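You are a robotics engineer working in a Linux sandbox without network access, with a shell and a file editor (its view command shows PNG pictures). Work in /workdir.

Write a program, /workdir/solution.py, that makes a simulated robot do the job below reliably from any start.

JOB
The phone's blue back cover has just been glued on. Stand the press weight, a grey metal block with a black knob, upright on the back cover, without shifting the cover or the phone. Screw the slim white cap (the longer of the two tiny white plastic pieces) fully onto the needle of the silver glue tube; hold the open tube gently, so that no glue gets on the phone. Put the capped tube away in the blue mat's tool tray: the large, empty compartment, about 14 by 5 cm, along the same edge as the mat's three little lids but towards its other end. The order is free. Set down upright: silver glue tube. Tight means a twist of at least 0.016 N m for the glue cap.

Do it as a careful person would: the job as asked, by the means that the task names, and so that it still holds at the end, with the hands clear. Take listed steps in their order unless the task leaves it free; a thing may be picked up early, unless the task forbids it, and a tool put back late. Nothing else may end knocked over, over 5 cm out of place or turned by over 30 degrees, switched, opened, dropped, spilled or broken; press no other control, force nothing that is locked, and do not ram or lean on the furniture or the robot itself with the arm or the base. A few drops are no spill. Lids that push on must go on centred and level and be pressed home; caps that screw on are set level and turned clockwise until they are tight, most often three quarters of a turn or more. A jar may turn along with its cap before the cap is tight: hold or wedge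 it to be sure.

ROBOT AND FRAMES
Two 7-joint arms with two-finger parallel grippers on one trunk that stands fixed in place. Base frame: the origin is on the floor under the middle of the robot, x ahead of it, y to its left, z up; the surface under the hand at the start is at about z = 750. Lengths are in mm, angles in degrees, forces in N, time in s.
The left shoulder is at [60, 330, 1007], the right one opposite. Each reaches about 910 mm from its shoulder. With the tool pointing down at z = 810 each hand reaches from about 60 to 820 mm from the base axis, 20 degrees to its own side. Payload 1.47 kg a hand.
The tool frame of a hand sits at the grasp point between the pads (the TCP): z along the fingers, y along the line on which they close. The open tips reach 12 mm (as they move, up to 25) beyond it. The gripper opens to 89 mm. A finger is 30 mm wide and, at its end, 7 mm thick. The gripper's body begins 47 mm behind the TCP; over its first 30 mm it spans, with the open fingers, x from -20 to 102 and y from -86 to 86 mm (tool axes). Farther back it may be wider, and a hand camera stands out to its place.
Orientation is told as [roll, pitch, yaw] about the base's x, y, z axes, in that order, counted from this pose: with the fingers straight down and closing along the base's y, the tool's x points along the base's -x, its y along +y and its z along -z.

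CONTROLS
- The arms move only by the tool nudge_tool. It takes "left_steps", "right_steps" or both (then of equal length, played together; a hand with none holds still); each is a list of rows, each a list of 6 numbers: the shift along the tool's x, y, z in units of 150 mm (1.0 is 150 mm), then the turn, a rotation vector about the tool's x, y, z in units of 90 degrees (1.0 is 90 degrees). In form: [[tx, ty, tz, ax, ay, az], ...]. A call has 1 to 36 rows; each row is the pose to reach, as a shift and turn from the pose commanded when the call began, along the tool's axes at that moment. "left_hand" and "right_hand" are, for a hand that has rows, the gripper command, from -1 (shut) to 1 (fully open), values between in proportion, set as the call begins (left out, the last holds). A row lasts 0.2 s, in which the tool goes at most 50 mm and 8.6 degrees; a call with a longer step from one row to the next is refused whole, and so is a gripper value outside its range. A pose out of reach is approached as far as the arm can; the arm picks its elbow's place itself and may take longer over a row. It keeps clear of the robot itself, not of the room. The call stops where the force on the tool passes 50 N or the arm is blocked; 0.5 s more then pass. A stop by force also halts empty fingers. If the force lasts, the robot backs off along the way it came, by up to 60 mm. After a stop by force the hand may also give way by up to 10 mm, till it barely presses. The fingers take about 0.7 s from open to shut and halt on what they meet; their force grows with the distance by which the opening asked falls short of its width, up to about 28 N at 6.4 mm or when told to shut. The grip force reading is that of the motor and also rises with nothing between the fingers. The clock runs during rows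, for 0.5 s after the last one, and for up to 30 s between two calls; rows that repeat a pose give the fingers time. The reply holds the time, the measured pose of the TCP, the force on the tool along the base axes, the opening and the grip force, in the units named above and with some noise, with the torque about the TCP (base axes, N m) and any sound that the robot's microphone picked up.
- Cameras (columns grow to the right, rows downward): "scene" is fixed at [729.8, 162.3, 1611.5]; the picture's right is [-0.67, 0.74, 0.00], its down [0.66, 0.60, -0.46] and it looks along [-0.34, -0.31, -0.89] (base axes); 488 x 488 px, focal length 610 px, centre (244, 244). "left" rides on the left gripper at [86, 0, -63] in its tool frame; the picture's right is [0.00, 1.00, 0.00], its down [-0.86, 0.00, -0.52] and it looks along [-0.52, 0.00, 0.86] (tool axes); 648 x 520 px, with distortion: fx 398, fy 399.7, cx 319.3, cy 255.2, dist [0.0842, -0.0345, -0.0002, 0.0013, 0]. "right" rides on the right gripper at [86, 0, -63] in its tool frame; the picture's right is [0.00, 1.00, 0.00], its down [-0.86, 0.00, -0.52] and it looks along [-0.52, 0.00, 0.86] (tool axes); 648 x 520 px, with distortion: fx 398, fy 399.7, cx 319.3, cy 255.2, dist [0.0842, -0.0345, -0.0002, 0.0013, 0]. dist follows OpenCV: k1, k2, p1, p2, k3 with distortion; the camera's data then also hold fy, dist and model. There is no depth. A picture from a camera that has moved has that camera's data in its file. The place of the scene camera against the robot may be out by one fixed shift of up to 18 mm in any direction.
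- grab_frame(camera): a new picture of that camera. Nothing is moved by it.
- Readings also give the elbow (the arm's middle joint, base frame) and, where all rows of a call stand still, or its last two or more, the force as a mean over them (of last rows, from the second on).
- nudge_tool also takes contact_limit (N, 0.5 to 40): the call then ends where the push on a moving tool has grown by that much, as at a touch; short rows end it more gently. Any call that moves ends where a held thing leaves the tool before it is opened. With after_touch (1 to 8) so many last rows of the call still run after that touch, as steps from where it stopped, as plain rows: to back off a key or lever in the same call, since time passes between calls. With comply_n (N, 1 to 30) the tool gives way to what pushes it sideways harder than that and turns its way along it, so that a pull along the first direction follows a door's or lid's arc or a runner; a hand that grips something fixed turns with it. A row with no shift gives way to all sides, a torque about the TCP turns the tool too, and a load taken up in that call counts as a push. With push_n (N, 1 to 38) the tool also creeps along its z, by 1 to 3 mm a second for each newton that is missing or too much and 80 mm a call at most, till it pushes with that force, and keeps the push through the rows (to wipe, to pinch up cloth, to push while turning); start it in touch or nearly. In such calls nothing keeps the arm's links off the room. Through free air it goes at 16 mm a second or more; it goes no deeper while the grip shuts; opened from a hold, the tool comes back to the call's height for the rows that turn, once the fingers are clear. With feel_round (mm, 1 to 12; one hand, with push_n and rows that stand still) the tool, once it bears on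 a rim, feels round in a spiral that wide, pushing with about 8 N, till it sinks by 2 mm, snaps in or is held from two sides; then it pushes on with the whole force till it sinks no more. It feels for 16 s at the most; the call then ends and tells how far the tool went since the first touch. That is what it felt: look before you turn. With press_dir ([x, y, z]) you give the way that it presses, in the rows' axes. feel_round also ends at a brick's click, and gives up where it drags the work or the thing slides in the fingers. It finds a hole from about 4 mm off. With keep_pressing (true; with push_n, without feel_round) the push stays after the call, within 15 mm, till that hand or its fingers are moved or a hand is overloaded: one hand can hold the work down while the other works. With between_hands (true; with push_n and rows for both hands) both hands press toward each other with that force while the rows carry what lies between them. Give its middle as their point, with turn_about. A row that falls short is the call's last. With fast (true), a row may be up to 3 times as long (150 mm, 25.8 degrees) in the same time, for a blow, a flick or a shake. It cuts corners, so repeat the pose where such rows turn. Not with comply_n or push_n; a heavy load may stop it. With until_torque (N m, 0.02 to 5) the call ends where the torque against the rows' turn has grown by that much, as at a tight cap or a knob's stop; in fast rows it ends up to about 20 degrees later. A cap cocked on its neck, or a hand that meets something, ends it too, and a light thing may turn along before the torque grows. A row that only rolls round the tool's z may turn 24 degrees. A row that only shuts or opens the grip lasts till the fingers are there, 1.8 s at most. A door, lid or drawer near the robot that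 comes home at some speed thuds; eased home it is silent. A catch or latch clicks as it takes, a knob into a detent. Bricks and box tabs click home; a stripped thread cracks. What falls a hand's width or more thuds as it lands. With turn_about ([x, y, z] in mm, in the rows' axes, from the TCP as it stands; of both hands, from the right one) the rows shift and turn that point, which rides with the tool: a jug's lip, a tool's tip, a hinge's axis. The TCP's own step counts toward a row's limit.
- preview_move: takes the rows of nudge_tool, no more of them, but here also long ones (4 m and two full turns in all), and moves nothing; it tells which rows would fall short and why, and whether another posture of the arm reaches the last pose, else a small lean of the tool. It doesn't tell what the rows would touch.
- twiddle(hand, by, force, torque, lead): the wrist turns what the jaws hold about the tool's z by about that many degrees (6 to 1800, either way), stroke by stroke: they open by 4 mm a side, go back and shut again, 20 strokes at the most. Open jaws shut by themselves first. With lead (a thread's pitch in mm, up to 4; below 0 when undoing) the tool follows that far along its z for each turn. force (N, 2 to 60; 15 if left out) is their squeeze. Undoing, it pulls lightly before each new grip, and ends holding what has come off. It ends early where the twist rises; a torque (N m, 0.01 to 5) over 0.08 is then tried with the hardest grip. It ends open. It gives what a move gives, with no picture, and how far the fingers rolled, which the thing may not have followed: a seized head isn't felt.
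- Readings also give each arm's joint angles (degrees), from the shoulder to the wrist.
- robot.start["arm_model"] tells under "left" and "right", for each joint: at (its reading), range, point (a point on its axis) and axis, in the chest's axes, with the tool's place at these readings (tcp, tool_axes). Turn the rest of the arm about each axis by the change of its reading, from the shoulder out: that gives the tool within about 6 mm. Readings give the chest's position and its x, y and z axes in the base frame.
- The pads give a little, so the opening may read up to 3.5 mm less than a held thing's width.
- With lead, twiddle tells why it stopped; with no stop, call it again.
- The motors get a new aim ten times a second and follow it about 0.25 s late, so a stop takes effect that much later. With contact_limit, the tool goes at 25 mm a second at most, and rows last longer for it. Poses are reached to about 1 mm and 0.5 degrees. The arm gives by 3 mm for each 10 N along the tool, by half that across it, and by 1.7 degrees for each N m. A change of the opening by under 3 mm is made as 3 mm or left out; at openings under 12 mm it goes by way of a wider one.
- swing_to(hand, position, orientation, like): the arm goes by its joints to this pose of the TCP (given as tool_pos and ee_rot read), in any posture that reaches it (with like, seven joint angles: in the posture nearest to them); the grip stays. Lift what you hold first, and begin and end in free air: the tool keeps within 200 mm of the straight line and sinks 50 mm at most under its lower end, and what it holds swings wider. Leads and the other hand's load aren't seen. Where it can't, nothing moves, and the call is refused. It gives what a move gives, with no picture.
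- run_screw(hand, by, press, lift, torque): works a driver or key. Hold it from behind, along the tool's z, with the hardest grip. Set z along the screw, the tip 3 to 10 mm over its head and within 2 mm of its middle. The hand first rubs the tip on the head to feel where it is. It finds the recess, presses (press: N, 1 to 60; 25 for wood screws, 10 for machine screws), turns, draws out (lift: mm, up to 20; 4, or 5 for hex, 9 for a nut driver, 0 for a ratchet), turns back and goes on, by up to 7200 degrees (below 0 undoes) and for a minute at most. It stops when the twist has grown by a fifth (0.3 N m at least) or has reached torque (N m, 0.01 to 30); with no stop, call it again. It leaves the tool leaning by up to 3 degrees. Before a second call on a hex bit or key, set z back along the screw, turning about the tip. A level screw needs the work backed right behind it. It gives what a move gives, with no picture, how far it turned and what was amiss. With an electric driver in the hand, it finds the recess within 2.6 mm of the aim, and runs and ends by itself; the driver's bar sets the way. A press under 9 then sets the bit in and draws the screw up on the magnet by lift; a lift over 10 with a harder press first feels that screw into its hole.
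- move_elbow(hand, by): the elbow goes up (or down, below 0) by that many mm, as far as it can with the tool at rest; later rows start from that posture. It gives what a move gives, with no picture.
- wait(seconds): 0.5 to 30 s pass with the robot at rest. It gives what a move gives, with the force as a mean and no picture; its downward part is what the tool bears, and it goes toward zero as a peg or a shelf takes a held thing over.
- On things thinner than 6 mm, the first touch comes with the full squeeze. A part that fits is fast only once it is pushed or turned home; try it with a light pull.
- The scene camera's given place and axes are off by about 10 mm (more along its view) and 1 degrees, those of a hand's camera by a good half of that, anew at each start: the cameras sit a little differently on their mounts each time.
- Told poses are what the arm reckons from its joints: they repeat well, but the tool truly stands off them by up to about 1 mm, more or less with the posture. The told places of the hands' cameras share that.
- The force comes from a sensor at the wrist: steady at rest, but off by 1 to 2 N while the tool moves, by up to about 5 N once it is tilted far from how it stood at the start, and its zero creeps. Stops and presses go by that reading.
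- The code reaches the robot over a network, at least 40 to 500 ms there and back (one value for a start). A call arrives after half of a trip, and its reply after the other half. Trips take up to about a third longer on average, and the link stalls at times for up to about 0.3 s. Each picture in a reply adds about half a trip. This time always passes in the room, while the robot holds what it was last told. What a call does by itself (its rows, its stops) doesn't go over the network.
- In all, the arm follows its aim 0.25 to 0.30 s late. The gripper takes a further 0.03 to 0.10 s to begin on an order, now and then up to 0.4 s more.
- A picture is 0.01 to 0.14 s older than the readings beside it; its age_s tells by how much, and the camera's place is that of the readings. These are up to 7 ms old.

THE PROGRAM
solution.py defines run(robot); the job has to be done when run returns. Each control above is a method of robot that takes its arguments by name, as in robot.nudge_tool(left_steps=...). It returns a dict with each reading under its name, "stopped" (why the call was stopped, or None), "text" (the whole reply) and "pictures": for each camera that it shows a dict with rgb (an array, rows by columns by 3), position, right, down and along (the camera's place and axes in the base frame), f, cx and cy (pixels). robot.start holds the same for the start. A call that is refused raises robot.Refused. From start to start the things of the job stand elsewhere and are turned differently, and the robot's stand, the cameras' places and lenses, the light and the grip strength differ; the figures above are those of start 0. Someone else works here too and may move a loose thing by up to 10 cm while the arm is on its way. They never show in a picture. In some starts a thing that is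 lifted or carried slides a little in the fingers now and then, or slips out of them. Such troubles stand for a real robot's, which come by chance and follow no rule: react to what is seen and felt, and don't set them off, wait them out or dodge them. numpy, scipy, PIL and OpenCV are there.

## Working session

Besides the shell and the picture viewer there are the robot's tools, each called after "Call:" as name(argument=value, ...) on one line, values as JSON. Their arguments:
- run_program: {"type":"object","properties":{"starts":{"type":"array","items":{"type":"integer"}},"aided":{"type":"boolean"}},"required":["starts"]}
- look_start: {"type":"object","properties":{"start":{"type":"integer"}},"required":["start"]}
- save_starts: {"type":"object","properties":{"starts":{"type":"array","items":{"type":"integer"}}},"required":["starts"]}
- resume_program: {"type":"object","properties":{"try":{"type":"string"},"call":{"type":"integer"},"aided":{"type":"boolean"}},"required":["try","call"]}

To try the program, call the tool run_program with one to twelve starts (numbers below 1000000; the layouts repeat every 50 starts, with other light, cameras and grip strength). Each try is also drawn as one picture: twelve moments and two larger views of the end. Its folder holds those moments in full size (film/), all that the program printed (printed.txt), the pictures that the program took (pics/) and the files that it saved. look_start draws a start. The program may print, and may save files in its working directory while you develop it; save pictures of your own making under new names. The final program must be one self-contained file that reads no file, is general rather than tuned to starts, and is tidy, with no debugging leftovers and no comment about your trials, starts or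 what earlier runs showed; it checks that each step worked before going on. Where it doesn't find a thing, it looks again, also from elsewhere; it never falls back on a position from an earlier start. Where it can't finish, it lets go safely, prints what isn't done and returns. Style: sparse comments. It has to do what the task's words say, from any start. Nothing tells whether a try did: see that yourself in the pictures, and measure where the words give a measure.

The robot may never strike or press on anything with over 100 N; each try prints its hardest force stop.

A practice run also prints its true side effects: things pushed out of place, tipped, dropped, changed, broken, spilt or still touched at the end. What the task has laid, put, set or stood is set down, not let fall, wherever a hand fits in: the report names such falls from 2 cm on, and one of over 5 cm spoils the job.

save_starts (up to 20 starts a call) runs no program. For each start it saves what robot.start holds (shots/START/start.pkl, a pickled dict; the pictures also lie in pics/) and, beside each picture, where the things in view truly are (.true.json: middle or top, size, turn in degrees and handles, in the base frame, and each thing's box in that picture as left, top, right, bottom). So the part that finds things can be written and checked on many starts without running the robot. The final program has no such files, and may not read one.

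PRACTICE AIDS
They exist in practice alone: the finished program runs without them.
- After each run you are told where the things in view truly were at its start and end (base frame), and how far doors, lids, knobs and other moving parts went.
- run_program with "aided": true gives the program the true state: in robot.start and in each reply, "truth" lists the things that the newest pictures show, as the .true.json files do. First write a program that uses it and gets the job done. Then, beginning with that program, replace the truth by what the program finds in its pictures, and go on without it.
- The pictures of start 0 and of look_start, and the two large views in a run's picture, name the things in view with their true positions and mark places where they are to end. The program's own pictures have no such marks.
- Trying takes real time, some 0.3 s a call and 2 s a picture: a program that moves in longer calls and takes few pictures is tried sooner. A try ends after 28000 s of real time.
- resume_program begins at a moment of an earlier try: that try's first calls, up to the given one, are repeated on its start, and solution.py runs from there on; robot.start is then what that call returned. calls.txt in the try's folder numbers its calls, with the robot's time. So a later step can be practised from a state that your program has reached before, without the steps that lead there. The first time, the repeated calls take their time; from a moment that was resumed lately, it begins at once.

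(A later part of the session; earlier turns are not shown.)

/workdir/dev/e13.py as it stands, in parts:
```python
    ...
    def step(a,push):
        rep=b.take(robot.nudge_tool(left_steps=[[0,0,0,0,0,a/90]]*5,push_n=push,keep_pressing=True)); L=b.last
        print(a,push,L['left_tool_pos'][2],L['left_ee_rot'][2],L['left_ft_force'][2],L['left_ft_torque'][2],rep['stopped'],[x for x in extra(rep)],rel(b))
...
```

View /workdir/runs/046_start56/film.png

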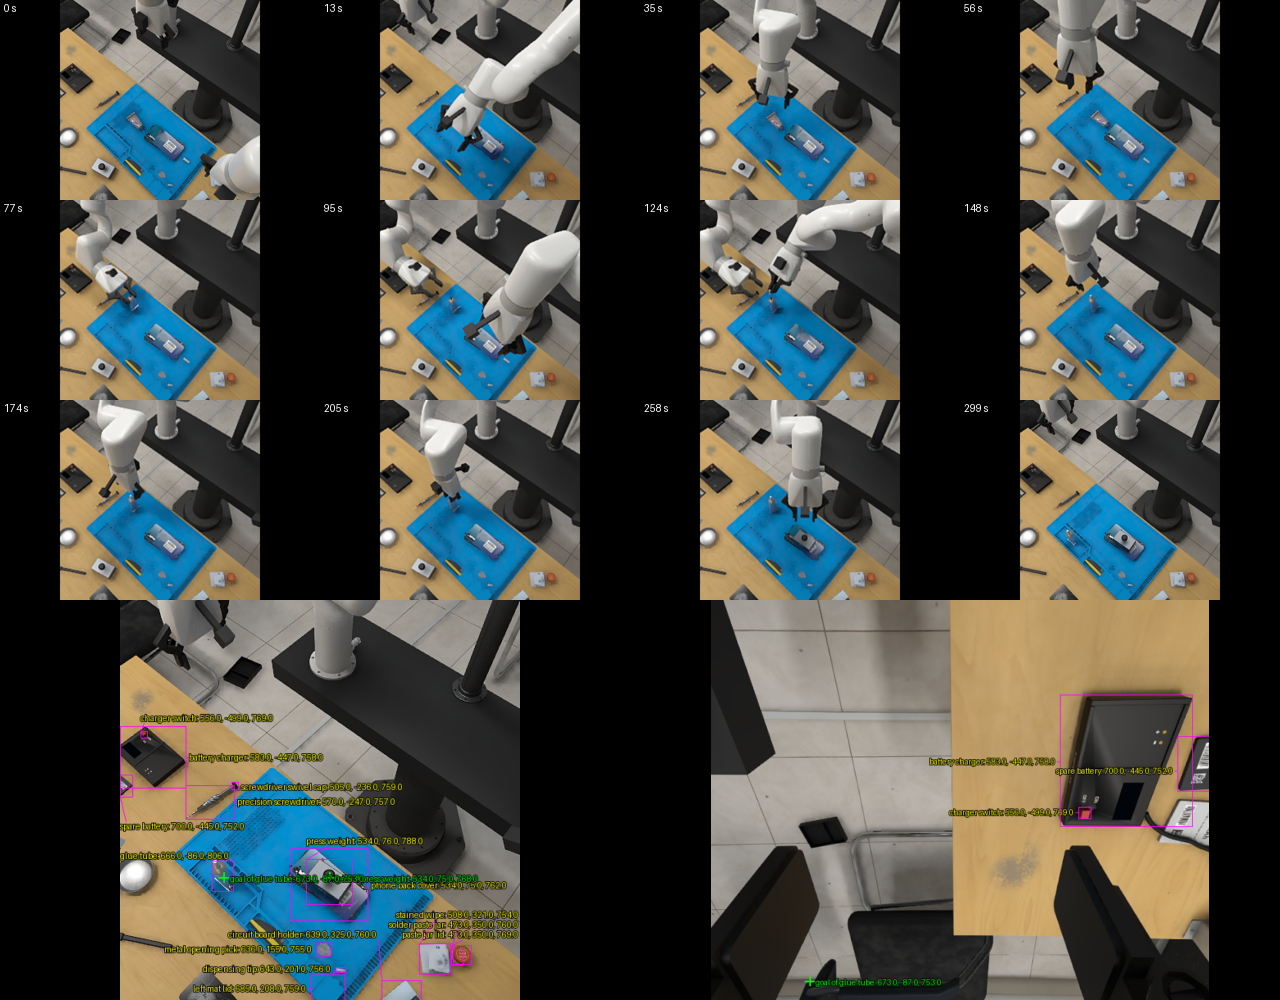

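Call:
run_program(starts=[61,62,64,65,66,67,68,69,70,71], aided=true)

```text
start 61: the program ran to its end; ended at 293 s after 174 calls; force stops 0; side effects: none; picture: runs/047_start61/film.png
truly, at the start (base frame, mm): press weight middle [767.0, -124.0, 776.0], turned 75.0 degrees; phone back cover middle [534.0, 25.0, 762.0], turned -90.0 degrees; glue tube middle [551.0, -112.0, 766.0], turned 171.0 degrees; mat tool tray top [672.0, -137.0, 753.0], turned -90.0 degrees; screwdriver swivel cap middle [505.0, -286.0, 759.0], turned to 0.0 degrees (shut 0.0, open 360.0); paste jar lid middle [473.0, 300.0, 769.0], turned -90.0 degrees; glue cap middle [533.0, 139.0, 757.0], turned -175.0 degrees; sensor ribbon middle [512.0, -18.0, 762.0]; solder paste jar middle [473.0, 300.0, 760.0], turned -90.0 degrees; stained wipe middle [508.0, 271.0, 754.0], its own corners [[513.0, 239.0, 750.0], [507.0, 232.0, 751.0], [500.0, 239.0, 752.0], [500.0, 248.0, 753.0]], 31% lying open; precision screwdriver middle [570.0, -297.0, 757.0], turned 81.0 degrees; silicone repair mat middle [560.0, -31.0, 754.0], turned -90.0 degrees; holder thumb screw middle [596.0, 282.0, 772.0], turned to 0.0 degrees (shut 0.0, open 360.0); opened phone middle [534.0, 25.0, 757.0], turned -83.0 degrees; holder backstop middle [596.0, 282.0, 760.0], slid to 0.0 (shut 0.0, open 20.0); dispensing tip middle [643.0, 151.0, 756.0], turned -144.0 degrees
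truly, at the end (base frame, mm): press weight middle [533.0, 27.0, 788.0], turned 97.0 degrees; phone back cover middle [534.0, 25.0, 762.0], turned -90.0 degrees; glue tube middle [672.0, -134.0, 806.0], turned 90.0 degrees; mat tool tray top [673.0, -137.0, 753.0], turned -90.0 degrees; paste jar lid middle [473.0, 300.0, 769.0], turned -90.0 degrees; solder paste jar middle [473.0, 300.0, 760.0], turned -90.0 degrees; screwdriver swivel cap middle [505.0, -286.0, 759.0], turned to 0.0 degrees (shut 0.0, open 360.0); stained wipe middle [508.0, 271.0, 754.0], its own corners [[513.0, 239.0, 750.0], [507.0, 232.0, 751.0], [500.0, 239.0, 752.0], [500.0, 248.0, 753.0]], 31% lying open; purple wire middle [406.0, 421.0, 713.0]; precision screwdriver middle [570.0, -297.0, 757.0], turned 81.0 degrees; battery charger middle [583.0, -497.0, 758.0], turned -90.0 degrees; charger switch middle [556.0, -549.0, 769.0], slid to 0.0 (shut 0.0, open 10.0); sprung holder jaw middle [642.0, 272.0, 762.0], slid to -0.0 (shut 0.0, open 24.0); circuit board holder middle [639.0, 275.0, 760.0], turned -102.0 degrees; glue stripper motor middle [701.0, 366.0, 774.0], turned 22.0 degrees; holder side jaw middle [693.0, 275.0, 762.0], slid to 0.0 (shut 0.0, open 16.0)
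truly, parts that move: screwdriver swivel cap turns from 0 (shut) to 360 (open) degrees: 0 at the start, 0 to 0 on the way, 0 at the end; holder thumb screw turns from 0 (shut) to 360 (open) degrees: 0 at the start, 0 to 0 on the way, 0 at the end; holder backstop slides from 0 (shut) to 20 (open) mm: 0 at the start, 0 to 0 on the way, 0 at the end; sprung holder jaw slides from 0 (shut) to 24 (open) mm: -0 at the start, -0 to -0 on the way, -0 at the end; right mat lid turns from 0 (shut) to 150 (open) degrees: -0 at the start, -0 to -0 on the way, -0 at the end; middle mat lid turns from 0 (shut) to 150 (open) degrees: -0 at the start, -0 to -0 on the way, -0 at the end; left mat lid turns from 0 (shut) to 150 (open) degrees: -0 at the start, -0 to -0 on the way, -0 at the end; holder side jaw slides from 0 (shut) to 16 (open) mm: 0 at the start, 0 to 0 on the way, 0 at the end

start 62: the program ran to its end; ended at 344 s after 197 calls; force stops 0; side effects: none; picture: runs/047_start62/film.png
truly, at the start (base frame, mm): press weight middle [669.0, -31.0, 776.0], turned -91.0 degrees; phone back cover middle [434.0, -25.0, 762.0], turned -90.0 degrees; glue tube middle [451.0, -162.0, 766.0], turned 171.0 degrees; mat tool tray top [572.0, -187.0, 753.0], turned -90.0 degrees; holder thumb screw middle [496.0, 232.0, 772.0], turned to 0.0 degrees (shut 0.0, open 360.0); sprung holder jaw middle [542.0, 222.0, 762.0], slid to -0.0 (shut 0.0, open 24.0); holder side jaw middle [593.0, 225.0, 762.0], slid to 0.0 (shut 0.0, open 16.0); stripper rod middle [628.0, 249.0, 773.0], turned to 0.0 degrees (shut 0.0, open 360.0); circuit board holder middle [539.0, 225.0, 760.0], turned -102.0 degrees; holder backstop middle [496.0, 232.0, 760.0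], slid to 0.0 (shut 0.0, open 20.0); left mat lid middle [585.0, 108.0, 759.0], turned to -0.0 degrees (shut 0.0, open 150.0); stripper switch middle [588.0, 349.0, 801.0], slid to 0.0 (shut 0.0, open 8.0); dispensing tip middle [543.0, 101.0, 756.0], turned -144.0 degrees; glue stripper motor middle [601.0, 316.0, 774.0], turned 22.0 degrees; middle mat lid middle [585.0, 66.0, 759.0], turned to -0.0 degrees (shut 0.0, open 150.0); metal opening pick middle [535.0, 55.0, 755.0], turned -90.0 degrees
truly, at the end (base frame, mm): press weight middle [433.0, -23.0, 788.0], turned -83.0 degrees; phone back cover middle [434.0, -25.0, 762.0], turned -90.0 degrees; glue tube middle [574.0, -187.0, 806.0], turned 90.0 degrees; mat tool tray top [573.0, -187.0, 753.0], turned -90.0 degrees; screwdriver swivel cap middle [405.0, -336.0, 759.0], turned to 0.0 degrees (shut 0.0, open 360.0); precision screwdriver middle [470.0, -347.0, 757.0], turned 81.0 degrees; paste jar lid middle [373.0, 250.0, 769.0], turned -90.0 degrees; solder paste jar middle [373.0, 250.0, 760.0], turned -90.0 degrees; stained wipe middle [408.0, 221.0, 754.0], its own corners [[413.0, 189.0, 750.0], [407.0, 182.0, 751.0], [400.0, 189.0, 752.0], [400.0, 198.0, 753.0]], 31% lying open; glue cap middle [574.0, -187.0, 850.0], turned 179.0 degrees; battery charger middle [483.0, -547.0, 758.0], turned -90.0 degrees; glue stripper motor middle [601.0, 316.0, 774.0], turned 22.0 degrees; sprung holder jaw middle [542.0, 222.0, 762.0], slid to -0.0 (shut 0.0, open 24.0); charger switch middle [456.0, -599.0, 769.0], slid to 0.0 (shut 0.0, open 10.0); circuit board holder middle [539.0, 225.0, 760.0], turned -102.0 degrees; holder side jaw middle [593.0, 225.0, 762.0], slid to 0.0 (shut 0.0, open 16.0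)
truly, parts that move: holder thumb screw turns from 0 (shut) to 360 (open) degrees: 0 at the start, 0 to 0 on the way, 0 at the end; sprung holder jaw slides from 0 (shut) to 24 (open) mm: -0 at the start, -0 to -0 on the way, -0 at the end; holder side jaw slides from 0 (shut) to 16 (open) mm: 0 at the start, 0 to 0 on the way, 0 at the end; stripper rod turns from 0 (shut) to 360 (open) degrees: 0 at the start, 0 to 0 on the way, 0 at the end; holder backstop slides from 0 (shut) to 20 (open) mm: 0 at the start, 0 to 0 on the way, 0 at the end; left mat lid turns from 0 (shut) to 150 (open) degrees: -0 at the start, -0 to -0 on the way, -0 at the end; stripper switch slides from 0 (shut) to 8 (open) mm: 0 at the start, 0 to 0 on the way, 0 at the end; middle mat lid turns from 0 (shut) to 150 (open) degrees: -0 at the start, -0 to -0 on the way, -0 at the end
stand_tube: the right hand lost what it held

start 64: the program ran to its end; ended at 489 s after 271 calls; force stops 0; side effects: glue tube was dropped, not set down; picture: runs/047_start64/film.png
truly, at the start (base frame, mm): press weight middle [713.0, -171.0, 776.0], turned 77.0 degrees; phone back cover middle [484.0, -25.0, 762.0], turned -90.0 degrees; glue tube middle [501.0, -162.0, 766.0], turned 171.0 degrees; mat tool tray top [622.0, -187.0, 753.0], turned -90.0 degrees; glue cap middle [483.0, 89.0, 757.0], turned -175.0 degrees; paste jar lid middle [423.0, 250.0, 769.0], turned -90.0 degrees; stained wipe middle [458.0, 221.0, 754.0], its own corners [[463.0, 189.0, 750.0], [457.0, 182.0, 751.0], [450.0, 189.0, 752.0], [450.0, 198.0, 753.0]], 31% lying open; holder thumb screw middle [546.0, 232.0, 772.0], turned to 0.0 degrees (shut 0.0, open 360.0); solder paste jar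 middle [423.0, 250.0, 760.0], turned -90.0 degrees; holder backstop middle [546.0, 232.0, 760.0], slid to 0.0 (shut 0.0, open 20.0); screwdriver swivel cap middle [455.0, -336.0, 759.0], turned to 0.0 degrees (shut 0.0, open 360.0); dispensing tip middle [593.0, 101.0, 756.0], turned -144.0 degrees; sprung holder jaw middle [592.0, 222.0, 762.0], slid to -0.0 (shut 0.0, open 24.0); opened phone middle [484.0, -25.0, 757.0], turned -83.0 degrees; metal opening pick middle [585.0, 55.0, 755.0], turned -90.0 degrees; precision screwdriver middle [520.0, -347.0, 757.0], turned 81.0 degrees
truly, at the end (base frame, mm): press weight middle [484.0, -25.0, 788.0], turned 95.0 degrees; phone back cover middle [484.0, -25.0, 762.0], turned -90.0 degrees; glue tube middle [493.0, -274.0, 762.0], turned 161.0 degrees; mat tool tray top [623.0, -187.0, 753.0], turned -90.0 degrees; glue cap middle [479.0, -314.0, 771.0], turned -107.0 degrees; screwdriver swivel cap middle [455.0, -336.0, 759.0], turned to 0.0 degrees (shut 0.0, open 360.0); paste jar lid middle [423.0, 250.0, 769.0], turned -90.0 degrees; precision screwdriver middle [520.0, -347.0, 757.0], turned 81.0 degrees; solder paste jar middle [423.0, 250.0, 760.0], turned -90.0 degrees; purple wire middle [356.0, 371.0, 713.0]; stained wipe middle [458.0, 221.0, 754.0], its own corners [[463.0, 189.0, 750.0], [457.0, 182.0, 751.0], [450.0, 189.0, 752.0], [450.0, 198.0, 753.0]], 31% lying open; blue wire middle [361.0, 509.0, 706.0]; battery charger middle [533.0, -547.0, 758.0], turned -90.0 degrees; orange wire middle [348.0, 501.0, 695.0]; charger switch middle [506.0, -599.0, 769.0], slid to 0.0 (shut 0.0, open 10.0); glue stripper motor middle [651.0, 316.0, 774.0], turned 22.0 degrees
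truly, parts that move: holder thumb screw turns from 0 (shut) to 360 (open) degrees: 0 at the start, 0 to 0 on the way, 0 at the end; holder backstop slides from 0 (shut) to 20 (open) mm: 0 at the start, 0 to 0 on the way, 0 at the end; screwdriver swivel cap turns from 0 (shut) to 360 (open) degrees: 0 at the start, 0 to 0 on the way, 0 at the end; sprung holder jaw slides from 0 (shut) to 24 (open) mm: -0 at the start, -0 to -0 on the way, -0 at the end; stripper switch slides from 0 (shut) to 8 (open) mm: 0 at the start, 0 to 0 on the way, 0 at the end; right mat lid turns from 0 (shut) to 150 (open) degrees: -0 at the start, -0 to -0 on the way, -0 at the end; middle mat lid turns from 0 (shut) to 150 (open) degrees: -0 at the start, -0 to -0 on the way, -0 at the end; left mat lid turns from 0 (shut) to 150 (open) degrees: -0 at the start, -0 to -0 on the way, -0 at the end
stow: the right hand lost what it held
stand_tube: the lying capped tube has been moved
stand_tube: the lying capped tube has been moved
stand_tube: the lying capped tube has been moved
stand_tube: the lying capped tube has been moved
stand_tube: the lying capped tube has been moved
stand_tube: the lying capped tube has been moved
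stand_tube: the lying capped tube has been moved
Not done: the tube is not standing in the tray.

start 65: the program ran to its end; ended at 303 s after 175 calls; force stops 0; side effects: none; picture: runs/047_start65/film.png
truly, at the start (base frame, mm): press weight middle [704.0, -46.0, 776.0], turned 85.0 degrees; phone back cover middle [484.0, -25.0, 762.0], turned -90.0 degrees; glue tube middle [501.0, -162.0, 766.0], turned 171.0 degrees; mat tool tray top [622.0, -187.0, 753.0], turned -90.0 degrees; sensor ribbon middle [462.0, -68.0, 762.0]; screwdriver swivel cap middle [455.0, -336.0, 759.0], turned to 0.0 degrees (shut 0.0, open 360.0); silicone repair mat middle [510.0, -81.0, 754.0], turned -90.0 degrees; precision screwdriver middle [520.0, -347.0, 757.0], turned 81.0 degrees; glue cap middle [483.0, 89.0, 757.0], turned -175.0 degrees; opened phone middle [484.0, -25.0, 757.0], turned -83.0 degrees; paste jar lid middle [423.0, 250.0, 769.0], turned -90.0 degrees; stained wipe middle [458.0, 221.0, 754.0], its own corners [[463.0, 189.0, 750.0], [457.0, 182.0, 751.0], [450.0, 189.0, 752.0], [450.0, 198.0, 753.0]], 31% lying open; solder paste jar middle [423.0, 250.0, 760.0], turned -90.0 degrees; metal opening pick middle [585.0, 55.0, 755.0], turned -90.0 degrees; holder thumb screw middle [546.0, 232.0, 772.0], turned to 0.0 degrees (shut 0.0, open 360.0); dispensing tip middle [593.0, 101.0, 756.0], turned -144.0 degrees
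truly, at the end (base frame, mm): press weight middle [484.0, -24.0, 788.0], turned 97.0 degrees; phone back cover middle [484.0, -25.0, 762.0], turned -90.0 degrees; glue tube middle [623.0, -186.0, 806.0], turned 90.0 degrees; mat tool tray top [623.0, -187.0, 753.0], turned -90.0 degrees; screwdriver swivel cap middle [455.0, -336.0, 759.0], turned to 0.0 degrees (shut 0.0, open 360.0); paste jar lid middle [423.0, 250.0, 769.0], turned -90.0 degrees; precision screwdriver middle [520.0, -347.0, 757.0], turned 81.0 degrees; solder paste jar middle [423.0, 250.0, 760.0], turned -90.0 degrees; stained wipe middle [458.0, 221.0, 754.0], its own corners [[463.0, 189.0, 750.0], [457.0, 182.0, 751.0], [450.0, 189.0, 752.0], [450.0, 198.0, 753.0]], 31% lying open; battery charger middle [533.0, -547.0, 758.0], turned -90.0 degrees; blue wire middle [361.0, 509.0, 706.0]; glue cap middle [623.0, -186.0, 850.0], turned 180.0 degrees; orange wire middle [348.0, 501.0, 695.0]; charger switch middle [506.0, -599.0, 769.0], slid to 0.0 (shut 0.0, open 10.0); heating plate middle [520.0, 600.0, 775.0], turned -90.0 degrees; glue stripper motor middle [651.0, 316.0, 774.0], turned 22.0 degrees
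truly, parts that move: screwdriver swivel cap turns from 0 (shut) to 360 (open) degrees: 0 at the start, 0 to 0 on the way, 0 at the end; holder thumb screw turns from 0 (shut) to 360 (open) degrees: 0 at the start, 0 to 0 on the way, 0 at the end; stripper switch slides from 0 (shut) to 8 (open) mm: 0 at the start, 0 to 0 on the way, 0 at the end; holder backstop slides from 0 (shut) to 20 (open) mm: 0 at the start, 0 to 0 on the way, 0 at the end; right mat lid turns from 0 (shut) to 150 (open) degrees: -0 at the start, -0 to -0 on the way, -0 at the end; middle mat lid turns from 0 (shut) to 150 (open) degrees: -0 at the start, -0 to -0 on the way, -0 at the end; left mat lid turns from 0 (shut) to 150 (open) degrees: -0 at the start, -0 to -0 on the way, -0 at the end; sprung holder jaw slides from 0 (shut) to 24 (open) mm: -0 at the start, -0 to -0 on the way, -0 at the end

start 66: the program ran to its end; ended at 310 s after 200 calls; force stops 0; side effects: none; picture: runs/047_start66/film.png
truly, at the start (base frame, mm): press weight middle [719.0, 19.0, 776.0], turned -100.0 degrees; phone back cover middle [484.0, 25.0, 762.0], turned -90.0 degrees; glue tube middle [501.0, -112.0, 766.0], turned 171.0 degrees; mat tool tray top [622.0, -137.0, 753.0], turned -90.0 degrees; paste jar lid middle [423.0, 300.0, 769.0], turned -90.0 degrees; stained wipe middle [458.0, 271.0, 754.0], its own corners [[463.0, 239.0, 750.0], [457.0, 232.0, 751.0], [450.0, 239.0, 752.0], [450.0, 248.0, 753.0]], 31% lying open; solder paste jar middle [423.0, 300.0, 760.0], turned -90.0 degrees; glue cap middle [483.0, 139.0, 757.0], turned -175.0 degrees; holder thumb screw middle [546.0, 282.0, 772.0], turned to 0.0 degrees (shut 0.0, open 360.0); holder backstop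 middle [546.0, 282.0, 760.0], slid to 0.0 (shut 0.0, open 20.0); sensor ribbon middle [462.0, -18.0, 762.0]; screwdriver swivel cap middle [455.0, -286.0, 759.0], turned to 0.0 degrees (shut 0.0, open 360.0); precision screwdriver middle [520.0, -297.0, 757.0], turned 81.0 degrees; silicone repair mat middle [510.0, -31.0, 754.0], turned -90.0 degrees; sprung holder jaw middle [592.0, 272.0, 762.0], slid to -0.0 (shut 0.0, open 24.0); dispensing tip middle [593.0, 151.0, 756.0], turned -144.0 degrees
truly, at the end (base frame, mm): press weight middle [483.0, 27.0, 788.0], turned -85.0 degrees; phone back cover middle [484.0, 25.0, 762.0], turned -90.0 degrees; glue tube middle [622.0, -134.0, 806.0], turned 91.0 degrees; mat tool tray top [623.0, -137.0, 753.0], turned -90.0 degrees; paste jar lid middle [423.0, 300.0, 769.0], turned -90.0 degrees; screwdriver swivel cap middle [455.0, -286.0, 759.0], turned to 0.0 degrees (shut 0.0, open 360.0); stained wipe middle [458.0, 271.0, 754.0], its own corners [[463.0, 239.0, 750.0], [457.0, 232.0, 751.0], [450.0, 239.0, 752.0], [450.0, 248.0, 753.0]], 31% lying open; precision screwdriver middle [520.0, -297.0, 757.0], turned 81.0 degrees; battery charger middle [533.0, -497.0, 758.0], turned -90.0 degrees; charger switch middle [506.0, -549.0, 769.0], slid to 0.0 (shut 0.0, open 10.0); circuit board holder middle [589.0, 275.0, 760.0], turned -102.0 degrees; glue cap middle [622.0, -134.0, 850.0], turned -176.0 degrees; spare battery middle [650.0, -495.0, 752.0], turned -87.0 degrees; dispensing tip middle [593.0, 151.0, 756.0], turned -144.0 degrees; left mat lid middle [635.0, 158.0, 759.0], turned to -0.0 degrees (shut 0.0, open 150.0); spare battery middle [655.0, -575.0, 752.0], turned -94.0 degrees
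truly, parts that move: holder thumb screw turns from 0 (shut) to 360 (open) degrees: 0 at the start, 0 to 0 on the way, 0 at the end; holder backstop slides from 0 (shut) to 20 (open) mm: 0 at the start, 0 to 0 on the way, 0 at the end; screwdriver swivel cap turns from 0 (shut) to 360 (open) degrees: 0 at the start, 0 to 0 on the way, 0 at the end; sprung holder jaw slides from 0 (shut) to 24 (open) mm: -0 at the start, -0 to -0 on the way, -0 at the end; charger switch slides from 0 (shut) to 10 (open) mm: 0 at the start, 0 to 0 on the way, 0 at the end; right mat lid turns from 0 (shut) to 150 (open) degrees: -0 at the start, -0 to -0 on the way, -0 at the end; middle mat lid turns from 0 (shut) to 150 (open) degrees: -0 at the start, -0 to -0 on the way, -0 at the end; left mat lid turns from 0 (shut) to 150 (open) degrees: -0 at the start, -0 to -0 on the way, -0 at the end
place_weight: the weight is not where it was looked for

start 67: the program ran to its end; ended at 323 s after 193 calls; force stops 0; side effects: none; picture: runs/047_start67/film.png
truly, at the start (base frame, mm): press weight middle [832.0, -71.0, 776.0], turned 175.0 degrees; phone back cover middle [484.0, 25.0, 762.0], turned -90.0 degrees; glue tube middle [501.0, -112.0, 766.0], turned 171.0 degrees; mat tool tray top [622.0, -137.0, 753.0], turned -90.0 degrees; glue cap middle [483.0, 139.0, 757.0], turned -175.0 degrees; opened phone middle [484.0, 25.0, 757.0], turned -83.0 degrees; paste jar lid middle [423.0, 300.0, 769.0], turned -90.0 degrees; stained wipe middle [458.0, 271.0, 754.0], its own corners [[463.0, 239.0, 750.0], [457.0, 232.0, 751.0], [450.0, 239.0, 752.0], [450.0, 248.0, 753.0]], 31% lying open; sensor ribbon middle [462.0, -18.0, 762.0]; holder thumb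 screw middle [546.0, 282.0, 772.0], turned to 0.0 degrees (shut 0.0, open 360.0); metal opening pick middle [585.0, 105.0, 755.0], turned -90.0 degrees; dispensing tip middle [593.0, 151.0, 756.0], turned -144.0 degrees; solder paste jar middle [423.0, 300.0, 760.0], turned -90.0 degrees; holder backstop middle [546.0, 282.0, 760.0], slid to 0.0 (shut 0.0, open 20.0); silicone repair mat middle [510.0, -31.0, 754.0], turned -90.0 degrees; left mat lid middle [635.0, 158.0, 759.0], turned to -0.0 degrees (shut 0.0, open 150.0)
truly, at the end (base frame, mm): press weight middle [484.0, 26.0, 788.0], turned 96.0 degrees; phone back cover middle [484.0, 25.0, 762.0], turned -90.0 degrees; glue tube middle [624.0, -136.0, 806.0], turned 89.0 degrees; mat tool tray top [623.0, -137.0, 753.0], turned -90.0 degrees; paste jar lid middle [423.0, 300.0, 769.0], turned -90.0 degrees; solder paste jar middle [423.0, 300.0, 760.0], turned -90.0 degrees; screwdriver swivel cap middle [455.0, -286.0, 759.0], turned to 0.0 degrees (shut 0.0, open 360.0); stained wipe middle [458.0, 271.0, 754.0], its own corners [[463.0, 239.0, 750.0], [457.0, 232.0, 751.0], [450.0, 239.0, 752.0], [450.0, 248.0, 753.0]], 31% lying open; precision screwdriver middle [520.0, -297.0, 757.0], turned 81.0 degrees; battery charger middle [533.0, -497.0, 758.0], turned -90.0 degrees; charger switch middle [506.0, -549.0, 769.0], slid to 0.0 (shut 0.0, open 10.0); sprung holder jaw middle [592.0, 272.0, 762.0], slid to -0.0 (shut 0.0, open 24.0); circuit board holder middle [589.0, 275.0, 760.0], turned -102.0 degrees; glue stripper motor middle [651.0, 366.0, 774.0], turned 22.0 degrees; blue wire middle [361.0, 559.0, 706.0]; orange wire middle [348.0, 551.0, 695.0]
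truly, parts that move: holder thumb screw turns from 0 (shut) to 360 (open) degrees: 0 at the start, 0 to 0 on the way, 0 at the end; holder backstop slides from 0 (shut) to 20 (open) mm: 0 at the start, 0 to 0 on the way, 0 at the end; left mat lid turns from 0 (shut) to 150 (open) degrees: -0 at the start, -0 to -0 on the way, -0 at the end; stripper switch slides from 0 (shut) to 8 (open) mm: 0 at the start, 0 to 0 on the way, 0 at the end; sprung holder jaw slides from 0 (shut) to 24 (open) mm: -0 at the start, -0 to -0 on the way, -0 at the end; screwdriver swivel cap turns from 0 (shut) to 360 (open) degrees: 0 at the start, 0 to 0 on the way, 0 at the end; right mat lid turns from 0 (shut) to 150 (open) degrees: -0 at the start, -0 to -0 on the way, -0 at the end; middle mat lid turns from 0 (shut) to 150 (open) degrees: -0 at the start, -0 to -0 on the way, -0 at the end
stand_tube: the lying open tube is not where it was looked for

start 68: the program ran to its end; ended at 299 s after 185 calls; force stops 0; side effects: none; picture: runs/047_start68/film.png
truly, at the start (base frame, mm): press weight middle [714.0, -86.0, 776.0], turned 105.0 degrees; phone back cover middle [484.0, 25.0, 762.0], turned -90.0 degrees; glue tube middle [501.0, -112.0, 766.0], turned 171.0 degrees; mat tool tray top [622.0, -137.0, 753.0], turned -90.0 degrees; precision screwdriver middle [520.0, -297.0, 757.0], turned 81.0 degrees; screwdriver swivel cap middle [455.0, -286.0, 759.0], turned to 0.0 degrees (shut 0.0, open 360.0); battery charger middle [533.0, -497.0, 758.0], turned -90.0 degrees; steel parts dish middle [735.0, -285.0, 758.0], turned -90.0 degrees; spare battery middle [650.0, -495.0, 752.0], turned -87.0 degrees; glue cap middle [483.0, 139.0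, 757.0], turned -175.0 degrees; opened phone middle [484.0, 25.0, 757.0], turned -83.0 degrees; silicone repair mat middle [510.0, -31.0, 754.0], turned -90.0 degrees; sensor ribbon middle [462.0, -18.0, 762.0]; paste jar lid middle [423.0, 300.0, 769.0], turned -90.0 degrees; stained wipe middle [458.0, 271.0, 754.0], its own corners [[463.0, 239.0, 750.0], [457.0, 232.0, 751.0], [450.0, 239.0, 752.0], [450.0, 248.0, 753.0]], 31% lying open; solder paste jar middle [423.0, 300.0, 760.0], turned -90.0 degrees
truly, at the end (base frame, mm): press weight middle [485.0, 26.0, 788.0], turned 103.0 degrees; phone back cover middle [484.0, 25.0, 762.0], turned -90.0 degrees; glue tube middle [622.0, -136.0, 806.0], turned 89.0 degrees; mat tool tray top [623.0, -137.0, 753.0], turned -90.0 degrees; paste jar lid middle [423.0, 300.0, 769.0], turned -90.0 degrees; solder paste jar middle [423.0, 300.0, 760.0], turned -90.0 degrees; screwdriver swivel cap middle [455.0, -286.0, 759.0], turned to 0.0 degrees (shut 0.0, open 360.0); stained wipe middle [458.0, 271.0, 754.0], its own corners [[463.0, 239.0, 750.0], [457.0, 232.0, 751.0], [450.0, 239.0, 752.0], [450.0, 248.0, 753.0]], 31% lying open; precision screwdriver middle [520.0, -297.0, 757.0], turned 81.0 degrees; purple wire middle [356.0, 421.0, 713.0]; battery charger middle [533.0, -497.0, 758.0], turned -90.0 degrees; charger switch middle [506.0, -549.0, 769.0], slid to 0.0 (shut 0.0, open 10.0); circuit board holder middle [589.0, 275.0, 760.0], turned -102.0 degrees; glue stripper motor middle [651.0, 366.0, 774.0], turned 22.0 degrees; blue wire middle [361.0, 559.0, 706.0]; orange wire middle [348.0, 551.0, 695.0]
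truly, parts that move: screwdriver swivel cap turns from 0 (shut) to 360 (open) degrees: 0 at the start, 0 to 0 on the way, 0 at the end; holder thumb screw turns from 0 (shut) to 360 (open) degrees: 0 at the start, 0 to 0 on the way, 0 at the end; holder backstop slides from 0 (shut) to 20 (open) mm: 0 at the start, 0 to 0 on the way, 0 at the end; stripper switch slides from 0 (shut) to 8 (open) mm: 0 at the start, 0 to 0 on the way, 0 at the end; sprung holder jaw slides from 0 (shut) to 24 (open) mm: -0 at the start, -0 to -0 on the way, -0 at the end; right mat lid turns from 0 (shut) to 150 (open) degrees: -0 at the start, -0 to -0 on the way, -0 at the end; middle mat lid turns from 0 (shut) to 150 (open) degrees: -0 at the start, -0 to -0 on the way, -0 at the end; left mat lid turns from 0 (shut) to 150 (open) degrees: -0 at the start, -0 to -0 on the way, -0 at the end

start 69: the program ran to its end; ended at 307 s after 182 calls; force stops 0; side effects: none; picture: runs/047_start69/film.png
truly, at the start (base frame, mm): press weight middle [753.0, -113.0, 776.0], turned 82.0 degrees; phone back cover middle [534.0, 25.0, 762.0], turned -90.0 degrees; glue tube middle [551.0, -112.0, 766.0], turned 171.0 degrees; mat tool tray top [672.0, -137.0, 753.0], turned -90.0 degrees; holder thumb screw middle [596.0, 282.0, 772.0], turned to 0.0 degrees (shut 0.0, open 360.0); sprung holder jaw middle [642.0, 272.0, 762.0], slid to -0.0 (shut 0.0, open 24.0); dispensing tip middle [643.0, 151.0, 756.0], turned -144.0 degrees; left mat lid middle [685.0, 158.0, 759.0], turned to -0.0 degrees (shut 0.0, open 150.0); holder backstop middle [596.0, 282.0, 760.0], slid to 0.0 (shut 0.0, open 20.0); circuit board holder middle [639.0, 275.0, 760.0],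 turned -102.0 degrees; holder side jaw middle [693.0, 275.0, 762.0], slid to 0.0 (shut 0.0, open 16.0); middle mat lid middle [685.0, 116.0, 759.0], turned to -0.0 degrees (shut 0.0, open 150.0); metal opening pick middle [635.0, 105.0, 755.0], turned -90.0 degrees; stripper rod middle [728.0, 299.0, 773.0], turned to 0.0 degrees (shut 0.0, open 360.0); glue cap middle [533.0, 139.0, 757.0], turned -175.0 degrees; right mat lid middle [685.0, 74.0, 759.0], turned to -0.0 degrees (shut 0.0, open 150.0)
truly, at the end (base frame, mm): press weight middle [534.0, 25.0, 788.0], turned 96.0 degrees; phone back cover middle [534.0, 25.0, 762.0], turned -90.0 degrees; glue tube middle [674.0, -136.0, 806.0], turned 90.0 degrees; paste jar lid middle [473.0, 300.0, 769.0], turned -90.0 degrees; solder paste jar middle [473.0, 300.0, 760.0], turned -90.0 degrees; screwdriver swivel cap middle [505.0, -286.0, 759.0], turned to 0.0 degrees (shut 0.0, open 360.0); stained wipe middle [508.0, 271.0, 754.0], its own corners [[513.0, 239.0, 750.0], [507.0, 232.0, 751.0], [500.0, 239.0, 752.0], [500.0, 248.0, 753.0]], 31% lying open; precision screwdriver middle [570.0, -297.0, 757.0], turned 81.0 degrees; holder thumb screw middle [596.0, 282.0, 772.0], turned to 0.0 degrees (shut 0.0, open 360.0); battery charger middle [583.0, -497.0, 758.0], turned -90.0 degrees; charger switch middle [556.0, -549.0, 769.0], slid to 0.0 (shut 0.0, open 10.0); sprung holder jaw middle [642.0, 272.0, 762.0], slid to -0.0 (shut 0.0, open 24.0); circuit board holder middle [639.0, 275.0, 760.0], turned -102.0 degrees; glue cap middle [674.0, -136.0, 850.0], turned -179.0 degrees; spare battery middle [700.0, -495.0, 752.0], turned -87.0 degrees; dispensing tip middle [643.0, 151.0, 756.0], turned -144.0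 degrees
truly, parts that move: holder thumb screw turns from 0 (shut) to 360 (open) degrees: 0 at the start, 0 to 0 on the way, 0 at the end; sprung holder jaw slides from 0 (shut) to 24 (open) mm: -0 at the start, -0 to -0 on the way, -0 at the end; left mat lid turns from 0 (shut) to 150 (open) degrees: -0 at the start, -0 to -0 on the way, -0 at the end; holder backstop slides from 0 (shut) to 20 (open) mm: 0 at the start, 0 to 0 on the way, 0 at the end; holder side jaw slides from 0 (shut) to 16 (open) mm: 0 at the start, 0 to 0 on the way, 0 at the end; middle mat lid turns from 0 (shut) to 150 (open) degrees: -0 at the start, -0 to -0 on the way, -0 at the end; stripper rod turns from 0 (shut) to 360 (open) degrees: 0 at the start, 0 to 0 on the way, 0 at the end; right mat lid turns from 0 (shut) to 150 (open) degrees: -0 at the start, -0 to -0 on the way, -0 at the end

start 70: the program ran to its end; ended at 289 s after 177 calls; force stops 0; side effects: none; picture: runs/047_start70/film.png
truly, at the start (base frame, mm): press weight middle [673.0, -24.0, 776.0], turned -81.0 degrees; phone back cover middle [434.0, -25.0, 762.0], turned -90.0 degrees; glue tube middle [451.0, -162.0, 766.0], turned 171.0 degrees; mat tool tray top [572.0, -187.0, 753.0], turned -90.0 degrees; glue cap middle [433.0, 89.0, 757.0], turned -175.0 degrees; dispensing tip middle [543.0, 101.0, 756.0], turned -144.0 degrees; metal opening pick middle [535.0, 55.0, 755.0], turned -90.0 degrees; holder thumb screw middle [496.0, 232.0, 772.0], turned to 0.0 degrees (shut 0.0, open 360.0); left mat lid middle [585.0, 108.0, 759.0], turned to -0.0 degrees (shut 0.0, open 150.0); middle mat lid middle [585.0, 66.0, 759.0], turned to -0.0 degrees (shut 0.0, open 150.0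); holder backstop middle [496.0, 232.0, 760.0], slid to 0.0 (shut 0.0, open 20.0); sprung holder jaw middle [542.0, 222.0, 762.0], slid to -0.0 (shut 0.0, open 24.0); right mat lid middle [585.0, 24.0, 759.0], turned to -0.0 degrees (shut 0.0, open 150.0); screwdriver swivel cap middle [405.0, -336.0, 759.0], turned to 0.0 degrees (shut 0.0, open 360.0); opened phone middle [434.0, -25.0, 757.0], turned -83.0 degrees; circuit board holder middle [539.0, 225.0, 760.0], turned -102.0 degrees
truly, at the end (base frame, mm): press weight middle [434.0, -22.0, 788.0], turned -82.0 degrees; phone back cover middle [434.0, -25.0, 762.0], turned -90.0 degrees; glue tube middle [573.0, -187.0, 806.0], turned -90.0 degrees; mat tool tray top [573.0, -187.0, 753.0], turned -90.0 degrees; screwdriver swivel cap middle [405.0, -336.0, 759.0], turned to 0.0 degrees (shut 0.0, open 360.0); precision screwdriver middle [470.0, -347.0, 757.0], turned 81.0 degrees; paste jar lid middle [373.0, 250.0, 769.0], turned -90.0 degrees; solder paste jar middle [373.0, 250.0, 760.0], turned -90.0 degrees; holder thumb screw middle [496.0, 232.0, 772.0], turned to 0.0 degrees (shut 0.0, open 360.0); stained wipe middle [408.0, 221.0, 754.0], its own corners [[413.0, 189.0, 750.0], [407.0, 182.0, 751.0], [400.0, 189.0, 752.0], [400.0, 198.0, 753.0]], 31% lying open; holder backstop middle [496.0, 232.0, 760.0], slid to 0.0 (shut 0.0, open 20.0); glue cap middle [573.0, -187.0, 850.0], turned 0.0 degrees; battery charger middle [483.0, -547.0, 758.0], turned -90.0 degrees; sprung holder jaw middle [542.0, 222.0, 762.0], slid to -0.0 (shut 0.0, open 24.0); charger switch middle [456.0, -599.0, 769.0], slid to 0.0 (shut 0.0, open 10.0); circuit board holder middle [539.0, 225.0, 760.0], turned -102.0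 degrees
truly, parts that move: holder thumb screw turns from 0 (shut) to 360 (open) degrees: 0 at the start, 0 to 0 on the way, 0 at the end; left mat lid turns from 0 (shut) to 150 (open) degrees: -0 at the start, -0 to -0 on the way, -0 at the end; middle mat lid turns from 0 (shut) to 150 (open) degrees: -0 at the start, -0 to -0 on the way, -0 at the end; holder backstop slides from 0 (shut) to 20 (open) mm: 0 at the start, 0 to 0 on the way, 0 at the end; sprung holder jaw slides from 0 (shut) to 24 (open) mm: -0 at the start, -0 to -0 on the way, -0 at the end; right mat lid turns from 0 (shut) to 150 (open) degrees: -0 at the start, -0 to -0 on the way, -0 at the end; screwdriver swivel cap turns from 0 (shut) to 360 (open) degrees: 0 at the start, 0 to 0 on the way, 0 at the end; stripper switch slides from 0 (shut) to 8 (open) mm: 0 at the start, 0 to 0 on the way, 0 at the end

start 71: the program ran to its end; ended at 302 s after 185 calls; force stops 0; side effects: none; picture: runs/047_start71/film.png
truly, at the start (base frame, mm): press weight middle [819.0, -62.0, 776.0], turned 8.0 degrees; phone back cover middle [434.0, 25.0, 762.0], turned -90.0 degrees; glue tube middle [451.0, -112.0, 766.0], turned 171.0 degrees; mat tool tray top [572.0, -137.0, 753.0], turned -90.0 degrees; holder thumb screw middle [496.0, 282.0, 772.0], turned to 0.0 degrees (shut 0.0, open 360.0); holder backstop middle [496.0, 282.0, 760.0], slid to 0.0 (shut 0.0, open 20.0); sprung holder jaw middle [542.0, 272.0, 762.0], slid to -0.0 (shut 0.0, open 24.0); precision screwdriver middle [470.0, -297.0, 757.0], turned 81.0 degrees; dispensing tip middle [543.0, 151.0, 756.0], turned -144.0 degrees; circuit board holder middle [539.0, 275.0, 760.0], turned -102.0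 degrees; glue cap middle [433.0, 139.0, 757.0], turned -175.0 degrees; left mat lid middle [585.0, 158.0, 759.0], turned to -0.0 degrees (shut 0.0, open 150.0); stained wipe middle [408.0, 271.0, 754.0], its own corners [[413.0, 239.0, 750.0], [407.0, 232.0, 751.0], [400.0, 239.0, 752.0], [400.0, 248.0, 753.0]], 31% lying open; holder side jaw middle [593.0, 275.0, 762.0], slid to 0.0 (shut 0.0, open 16.0); screwdriver swivel cap middle [405.0, -286.0, 759.0], turned to 0.0 degrees (shut 0.0, open 360.0); paste jar lid middle [373.0, 300.0, 769.0], turned -90.0 degrees
truly, at the end (base frame, mm): press weight middle [435.0, 26.0, 788.0], turned 96.0 degrees; phone back cover middle [434.0, 25.0, 762.0], turned -90.0 degrees; glue tube middle [575.0, -136.0, 806.0], turned 89.0 degrees; mat tool tray top [573.0, -137.0, 753.0], turned -90.0 degrees; paste jar lid middle [373.0, 300.0, 769.0], turned -90.0 degrees; solder paste jar middle [373.0, 300.0, 760.0], turned -90.0 degrees; screwdriver swivel cap middle [405.0, -286.0, 759.0], turned to 0.0 degrees (shut 0.0, open 360.0); precision screwdriver middle [470.0, -297.0, 757.0], turned 81.0 degrees; stained wipe middle [408.0, 271.0, 754.0], its own corners [[413.0, 239.0, 750.0], [407.0, 232.0, 751.0], [400.0, 239.0, 752.0], [400.0, 248.0, 753.0]], 31% lying open; battery charger middle [483.0, -497.0, 758.0], turned -90.0 degrees; charger switch middle [456.0, -549.0, 769.0], slid to 0.0 (shut 0.0, open 10.0); sprung holder jaw middle [542.0, 272.0, 762.0], slid to -0.0 (shut 0.0, open 24.0); glue stripper motor middle [601.0, 366.0, 774.0], turned 22.0 degrees; circuit board holder middle [539.0, 275.0, 760.0], turned -102.0 degrees; stripper rod middle [628.0, 299.0, 773.0], turned to 0.0 degrees (shut 0.0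, open 360.0); glue cap middle [575.0, -136.0, 850.0], turned 179.0 degrees
truly, parts that move: holder thumb screw turns from 0 (shut) to 360 (open) degrees: 0 at the start, 0 to 0 on the way, 0 at the end; holder backstop slides from 0 (shut) to 20 (open) mm: 0 at the start, 0 to 0 on the way, 0 at the end; sprung holder jaw slides from 0 (shut) to 24 (open) mm: -0 at the start, -0 to -0 on the way, -0 at the end; left mat lid turns from 0 (shut) to 150 (open) degrees: -0 at the start, -0 to -0 on the way, -0 at the end; holder side jaw slides from 0 (shut) to 16 (open) mm: 0 at the start, 0 to 0 on the way, 0 at the end; screwdriver swivel cap turns from 0 (shut) to 360 (open) degrees: 0 at the start, 0 to 0 on the way, 0 at the end; stripper switch slides from 0 (shut) to 8 (open) mm: 0 at the start, 0 to 0 on the way, 0 at the end; right mat lid turns from 0 (shut) to 150 (open) degrees: -0 at the start, -0 to -0 on the way, -0 at the end
stand_tube: the lying open tube is not where it was looked for
```

```bash
cd /workdir; cat > dev/sm.py <<'E'
import sys,glob,re
for d in sorted(glob.glob(f'/workdir/runs/{sys.argv[1]}_start*'),key=lambda s:int(s.split('start')[-1])):
    L=open(d+'/log.txt').read().split('\n'); out=[]; step=''; z=[]
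    for l in L:
        p=l.split()
        if len(p)<2: continue
        if p[1]=='STEP': step=p[2]; out.append(step[:5] if step not in('survey','check') else '')
        elif p[1] in('TROUBLE','REFUSED','FORCED','!!'): out.append('<%s %s>'%(p[0],' '.join(p[2:])[:60]))
        elif p[1]=='tilt': out.append('t(%s|%s)'%(re.search(r'\[\s*(\S+)',l).group(1),p[-1]))
        elif p[1]=='roll' and p[3]=='True': out.append('R%s'%p[-1])
        elif p[1]=='feel' and step=='stow' and p[2]=='True': out.append('z%s'%re.search(r'(\S+)\s*\]',l).group(1))
        elif p[1]=='END': out.append('\n    '+l)
        elif 'Traceback' in l: out.append('CRASH')
    print(d.split('start')[-1]+':',' '.join(o for o in out if o))
E
python3 dev/sm.py 047
```

```text
61: find_ stand t(-1.|t1) cap_t tight R360 place stow z872.7 
    293 END [533, 27, 788] y97 t1 [534, 25, 762] y-90 t1 [672, -134, 806] y90 t0 [672, -134, 850] y-179 t0
62: find_ stand <60 the right hand lost what it held> find_ stand t(-0.6|t0) cap_t tight R360 place stow z873.2 
    344 END [433, -23, 788] y-83 t1 [434, -25, 762] y-90 t1 [574, -187, 806] y90 t0 [574, -187, 850] y179 t0
64: find_ stand t(-4.2|t4) t(-1.|t1) cap_t tight R359 R540 place stow <285 the right hand lost what it held> find_ stand <312 the lying capped tube has been moved> find_ stand <338 the lying capped tube has been moved> find_ stand <364 the lying capped tube has been moved> find_ stand <390 the lying capped tube has been moved> find_ stand <417 the lying capped tube has been moved> find_ stand <442 the lying capped tube has been moved> find_ stand <468 the lying capped tube has been moved> find_ 
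    489 END [484, -25, 788] y95 t1 [484, -25, 762] y-90 t1 [493, -274, 762] y161 t78 [479, -314, 771] y-107 t78
65: find_ stand t(-0.2|t0) cap_t tight R360 place stow z873.2 
    303 END [484, -24, 788] y97 t1 [484, -25, 762] y-90 t1 [623, -186, 806] y90 t0 [623, -186, 850] y180 t0
66: find_ stand t(-0.6|t1) cap_t tight R360 R453 R540 place <224 the weight is not where it was looked for> place stow z873.2 
    310 END [483, 27, 788] y-85 t1 [484, 25, 762] y-90 t1 [622, -134, 806] y91 t0 [622, -134, 850] y-176 t0
67: find_ stand <45 the lying open tube is not where it was looked for> find_ stand t(-1.|t1) cap_t tight R360 place stow z873.2 
    323 END [484, 26, 788] y96 t1 [484, 25, 762] y-90 t1 [624, -136, 806] y89 t0 [624, -136, 850] y-180 t0
68: find_ stand t(-0.6|t1) cap_t tight R360 R531 place stow z872.9 
    299 END [485, 26, 788] y103 t1 [484, 25, 762] y-90 t1 [622, -136, 806] y89 t0 [622, -136, 850] y180 t0
69: find_ stand t(-0.6|t1) cap_t tight R360 place stow z872.7 
    306 END [534, 25, 788] y96 t1 [534, 25, 762] y-90 t1 [674, -136, 806] y90 t0 [674, -136, 850] y-179 t0
70: find_ stand t(-0.6|t0) cap_t tight R360 place stow z873. 
    289 END [434, -22, 788] y-82 t1 [434, -25, 762] y-90 t1 [573, -187, 806] y-90 t0 [573, -187, 850] y0 t0
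71: find_ stand <45 the lying open tube is not where it was looked for> find_ stand t(-1.4|t1) cap_t tight R359 place stow z873. 
    302 END [435, 26, 788] y96 t1 [434, 25, 762] y-90 t1 [575, -136, 806] y89 t0 [575, -136, 850] y179 t0
```

```bash
cd /workdir; sed -n '/STEP stow/,$p' runs/047_start64/log.txt | cut -c1-150 | head -34
```

```text
267 STEP stow
271   travel r [ 499. -229.  920.] h78 l-0 [ 14.  -0.  -1. 126.  -0.  55. -65.]
273      fit v29 standing capped tube r15 [ 502.4 -224.   753. ] a154 sc 0.75 err [ 0.4 -0. ] | [502, -224, 806] y153 t0
273      fit v30 standing capped tube r15 [ 502.8 -224.   753. ] a150 sc 0.75 err [ 0.8 -0. ] | [502, -224, 806] y153 t0
278   feel False r [ 502.8 -224.6  873.2] h168 l0 w23.7 g0.0 F[0.  0.  0.2] Tz0.00
282   grip 0.0 r [ 502.3 -224.5  873. ] h168 l0 w8.7 g27.2 F[-0.3 -0.1  0.1] Tz0.00
285   TROUBLE the right hand lost what it held
287   grip 18.0 r [ 537.7 -214.2  891.3] h149 l0 w17.9 g0.0 F[-0.2 -0.1  0.1] Tz0.00
289 STEP find_tube
294   travel r [ 552. -164. 1083.] h19 l15 [ 16.  -4.   2. 107.   0.  62.   0.]
294      fit v31 lying open tube r280 [ 493.8 -275.4  753. ] a252 sc 0.43 err [ 0.8 -2.4] | [493, -273, 762] y161 t78
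294      fit v31 lying capped tube r280 [ 493.6 -275.6  753. ] a250 sc 0.81 err [ 0.6 -2.6] | [493, -273, 762] y161 t78
294      fit v31 standing open tube r280 [530.8 -88.1 753. ] a262 sc 0.34 err [ 37.8 184.9] | [493, -273, 762] y161 t78
294      fit v31 standing capped tube r280 [ 513.2 -256.6  753. ] a207 sc 0.46 err [20.2 16.4] | [493, -273, 762] y161 t78
300   travel r [ 505. -275.  939.] h7 l15 [ 10. -12.  -3. 139.  -1.  37.   1.]
300      fit v32 lying open tube r110 [ 493.2 -273.6  753. ] a252 sc 0.45 err [ 0.2 -0.6] | [493, -273, 762] y161 t78
300      fit v32 lying capped tube r110 [ 493.  -273.6  753. ] a250 sc 0.81 err [ 0.  -0.6] | [493, -273, 762] y161 t78
300      fit v32 standing open tube r110 [ 509.  -278.5  753. ] a236 sc 0.38 err [16.1 -5.5] | [493, -273, 762] y161 t78
300      fit v32 standing capped tube r110 [ 521.4 -246.8  753. ] a262 sc 0.46 err [28.4 26.2] | [493, -273, 762] y161 t78
300 STEP stand_tube
309   travel r [ 486. -293.  822.] h-110 l-12 [ -2.   4.   4. 140.  21.  33.  94.]
309      fit v33 lying capped tube r16 [ 495.2 -268.6  753. ] a251 sc 0.80 err [2.2 4.4] | [493, -273, 762] y161 t78
312   feel False r [ 485.6 -292.6  780.6] h-110 l-12 w46.0 g0.0 F[ 0.2 -0.2  0.9] Tz0.01
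312      fit v34 lying capped tube r18 [ 497. -264.  753.] a250 sc 0.71 err [4. 9.] | [493, -273, 762] y161 t78
312   TROUBLE the lying capped tube has been moved
314   grip 64.0 r [ 485.7 -292.7  780.7] h-110 l-12 w63.9 g0.0 F[ 0.3 -0.2  0.4] Tz0.01
317 STEP find_tube
321   travel r [ 553. -164. 1083.] h19 l15 [ 11.  -4.   7. 107.   1.  62.  -0.]
321      fit v35 lying open tube r280 [ 493.8 -275.4  753. ] a252 sc 0.43 err [ 0.8 -2.4] | [493, -273, 762] y161 t78
321      fit v35 lying capped tube r280 [ 493.4 -275.8  753. ] a250 sc 0.81 err [ 0.4 -2.8] | [493, -273, 762] y161 t78
321      fit v35 standing open tube r280 [530.8 -88.3 753. ] a262 sc 0.34 err [ 37.8 184.8] | [493, -273, 762] y161 t78
321      fit v35 standing capped tube r280 [ 513.2 -257.2  753. ] a208 sc 0.46 err [20.2 15.8] | [493, -273, 762] y161 t78
327   travel r [ 504. -274.  939.] h7 l15 [  6. -12.   2. 140.   1.  37.  -0.]
327      fit v36 lying open tube r110 [ 493.  -273.8  753. ] a252 sc 0.45 err [ 0.  -0.8] | [493, -273, 762] y161 t78
```

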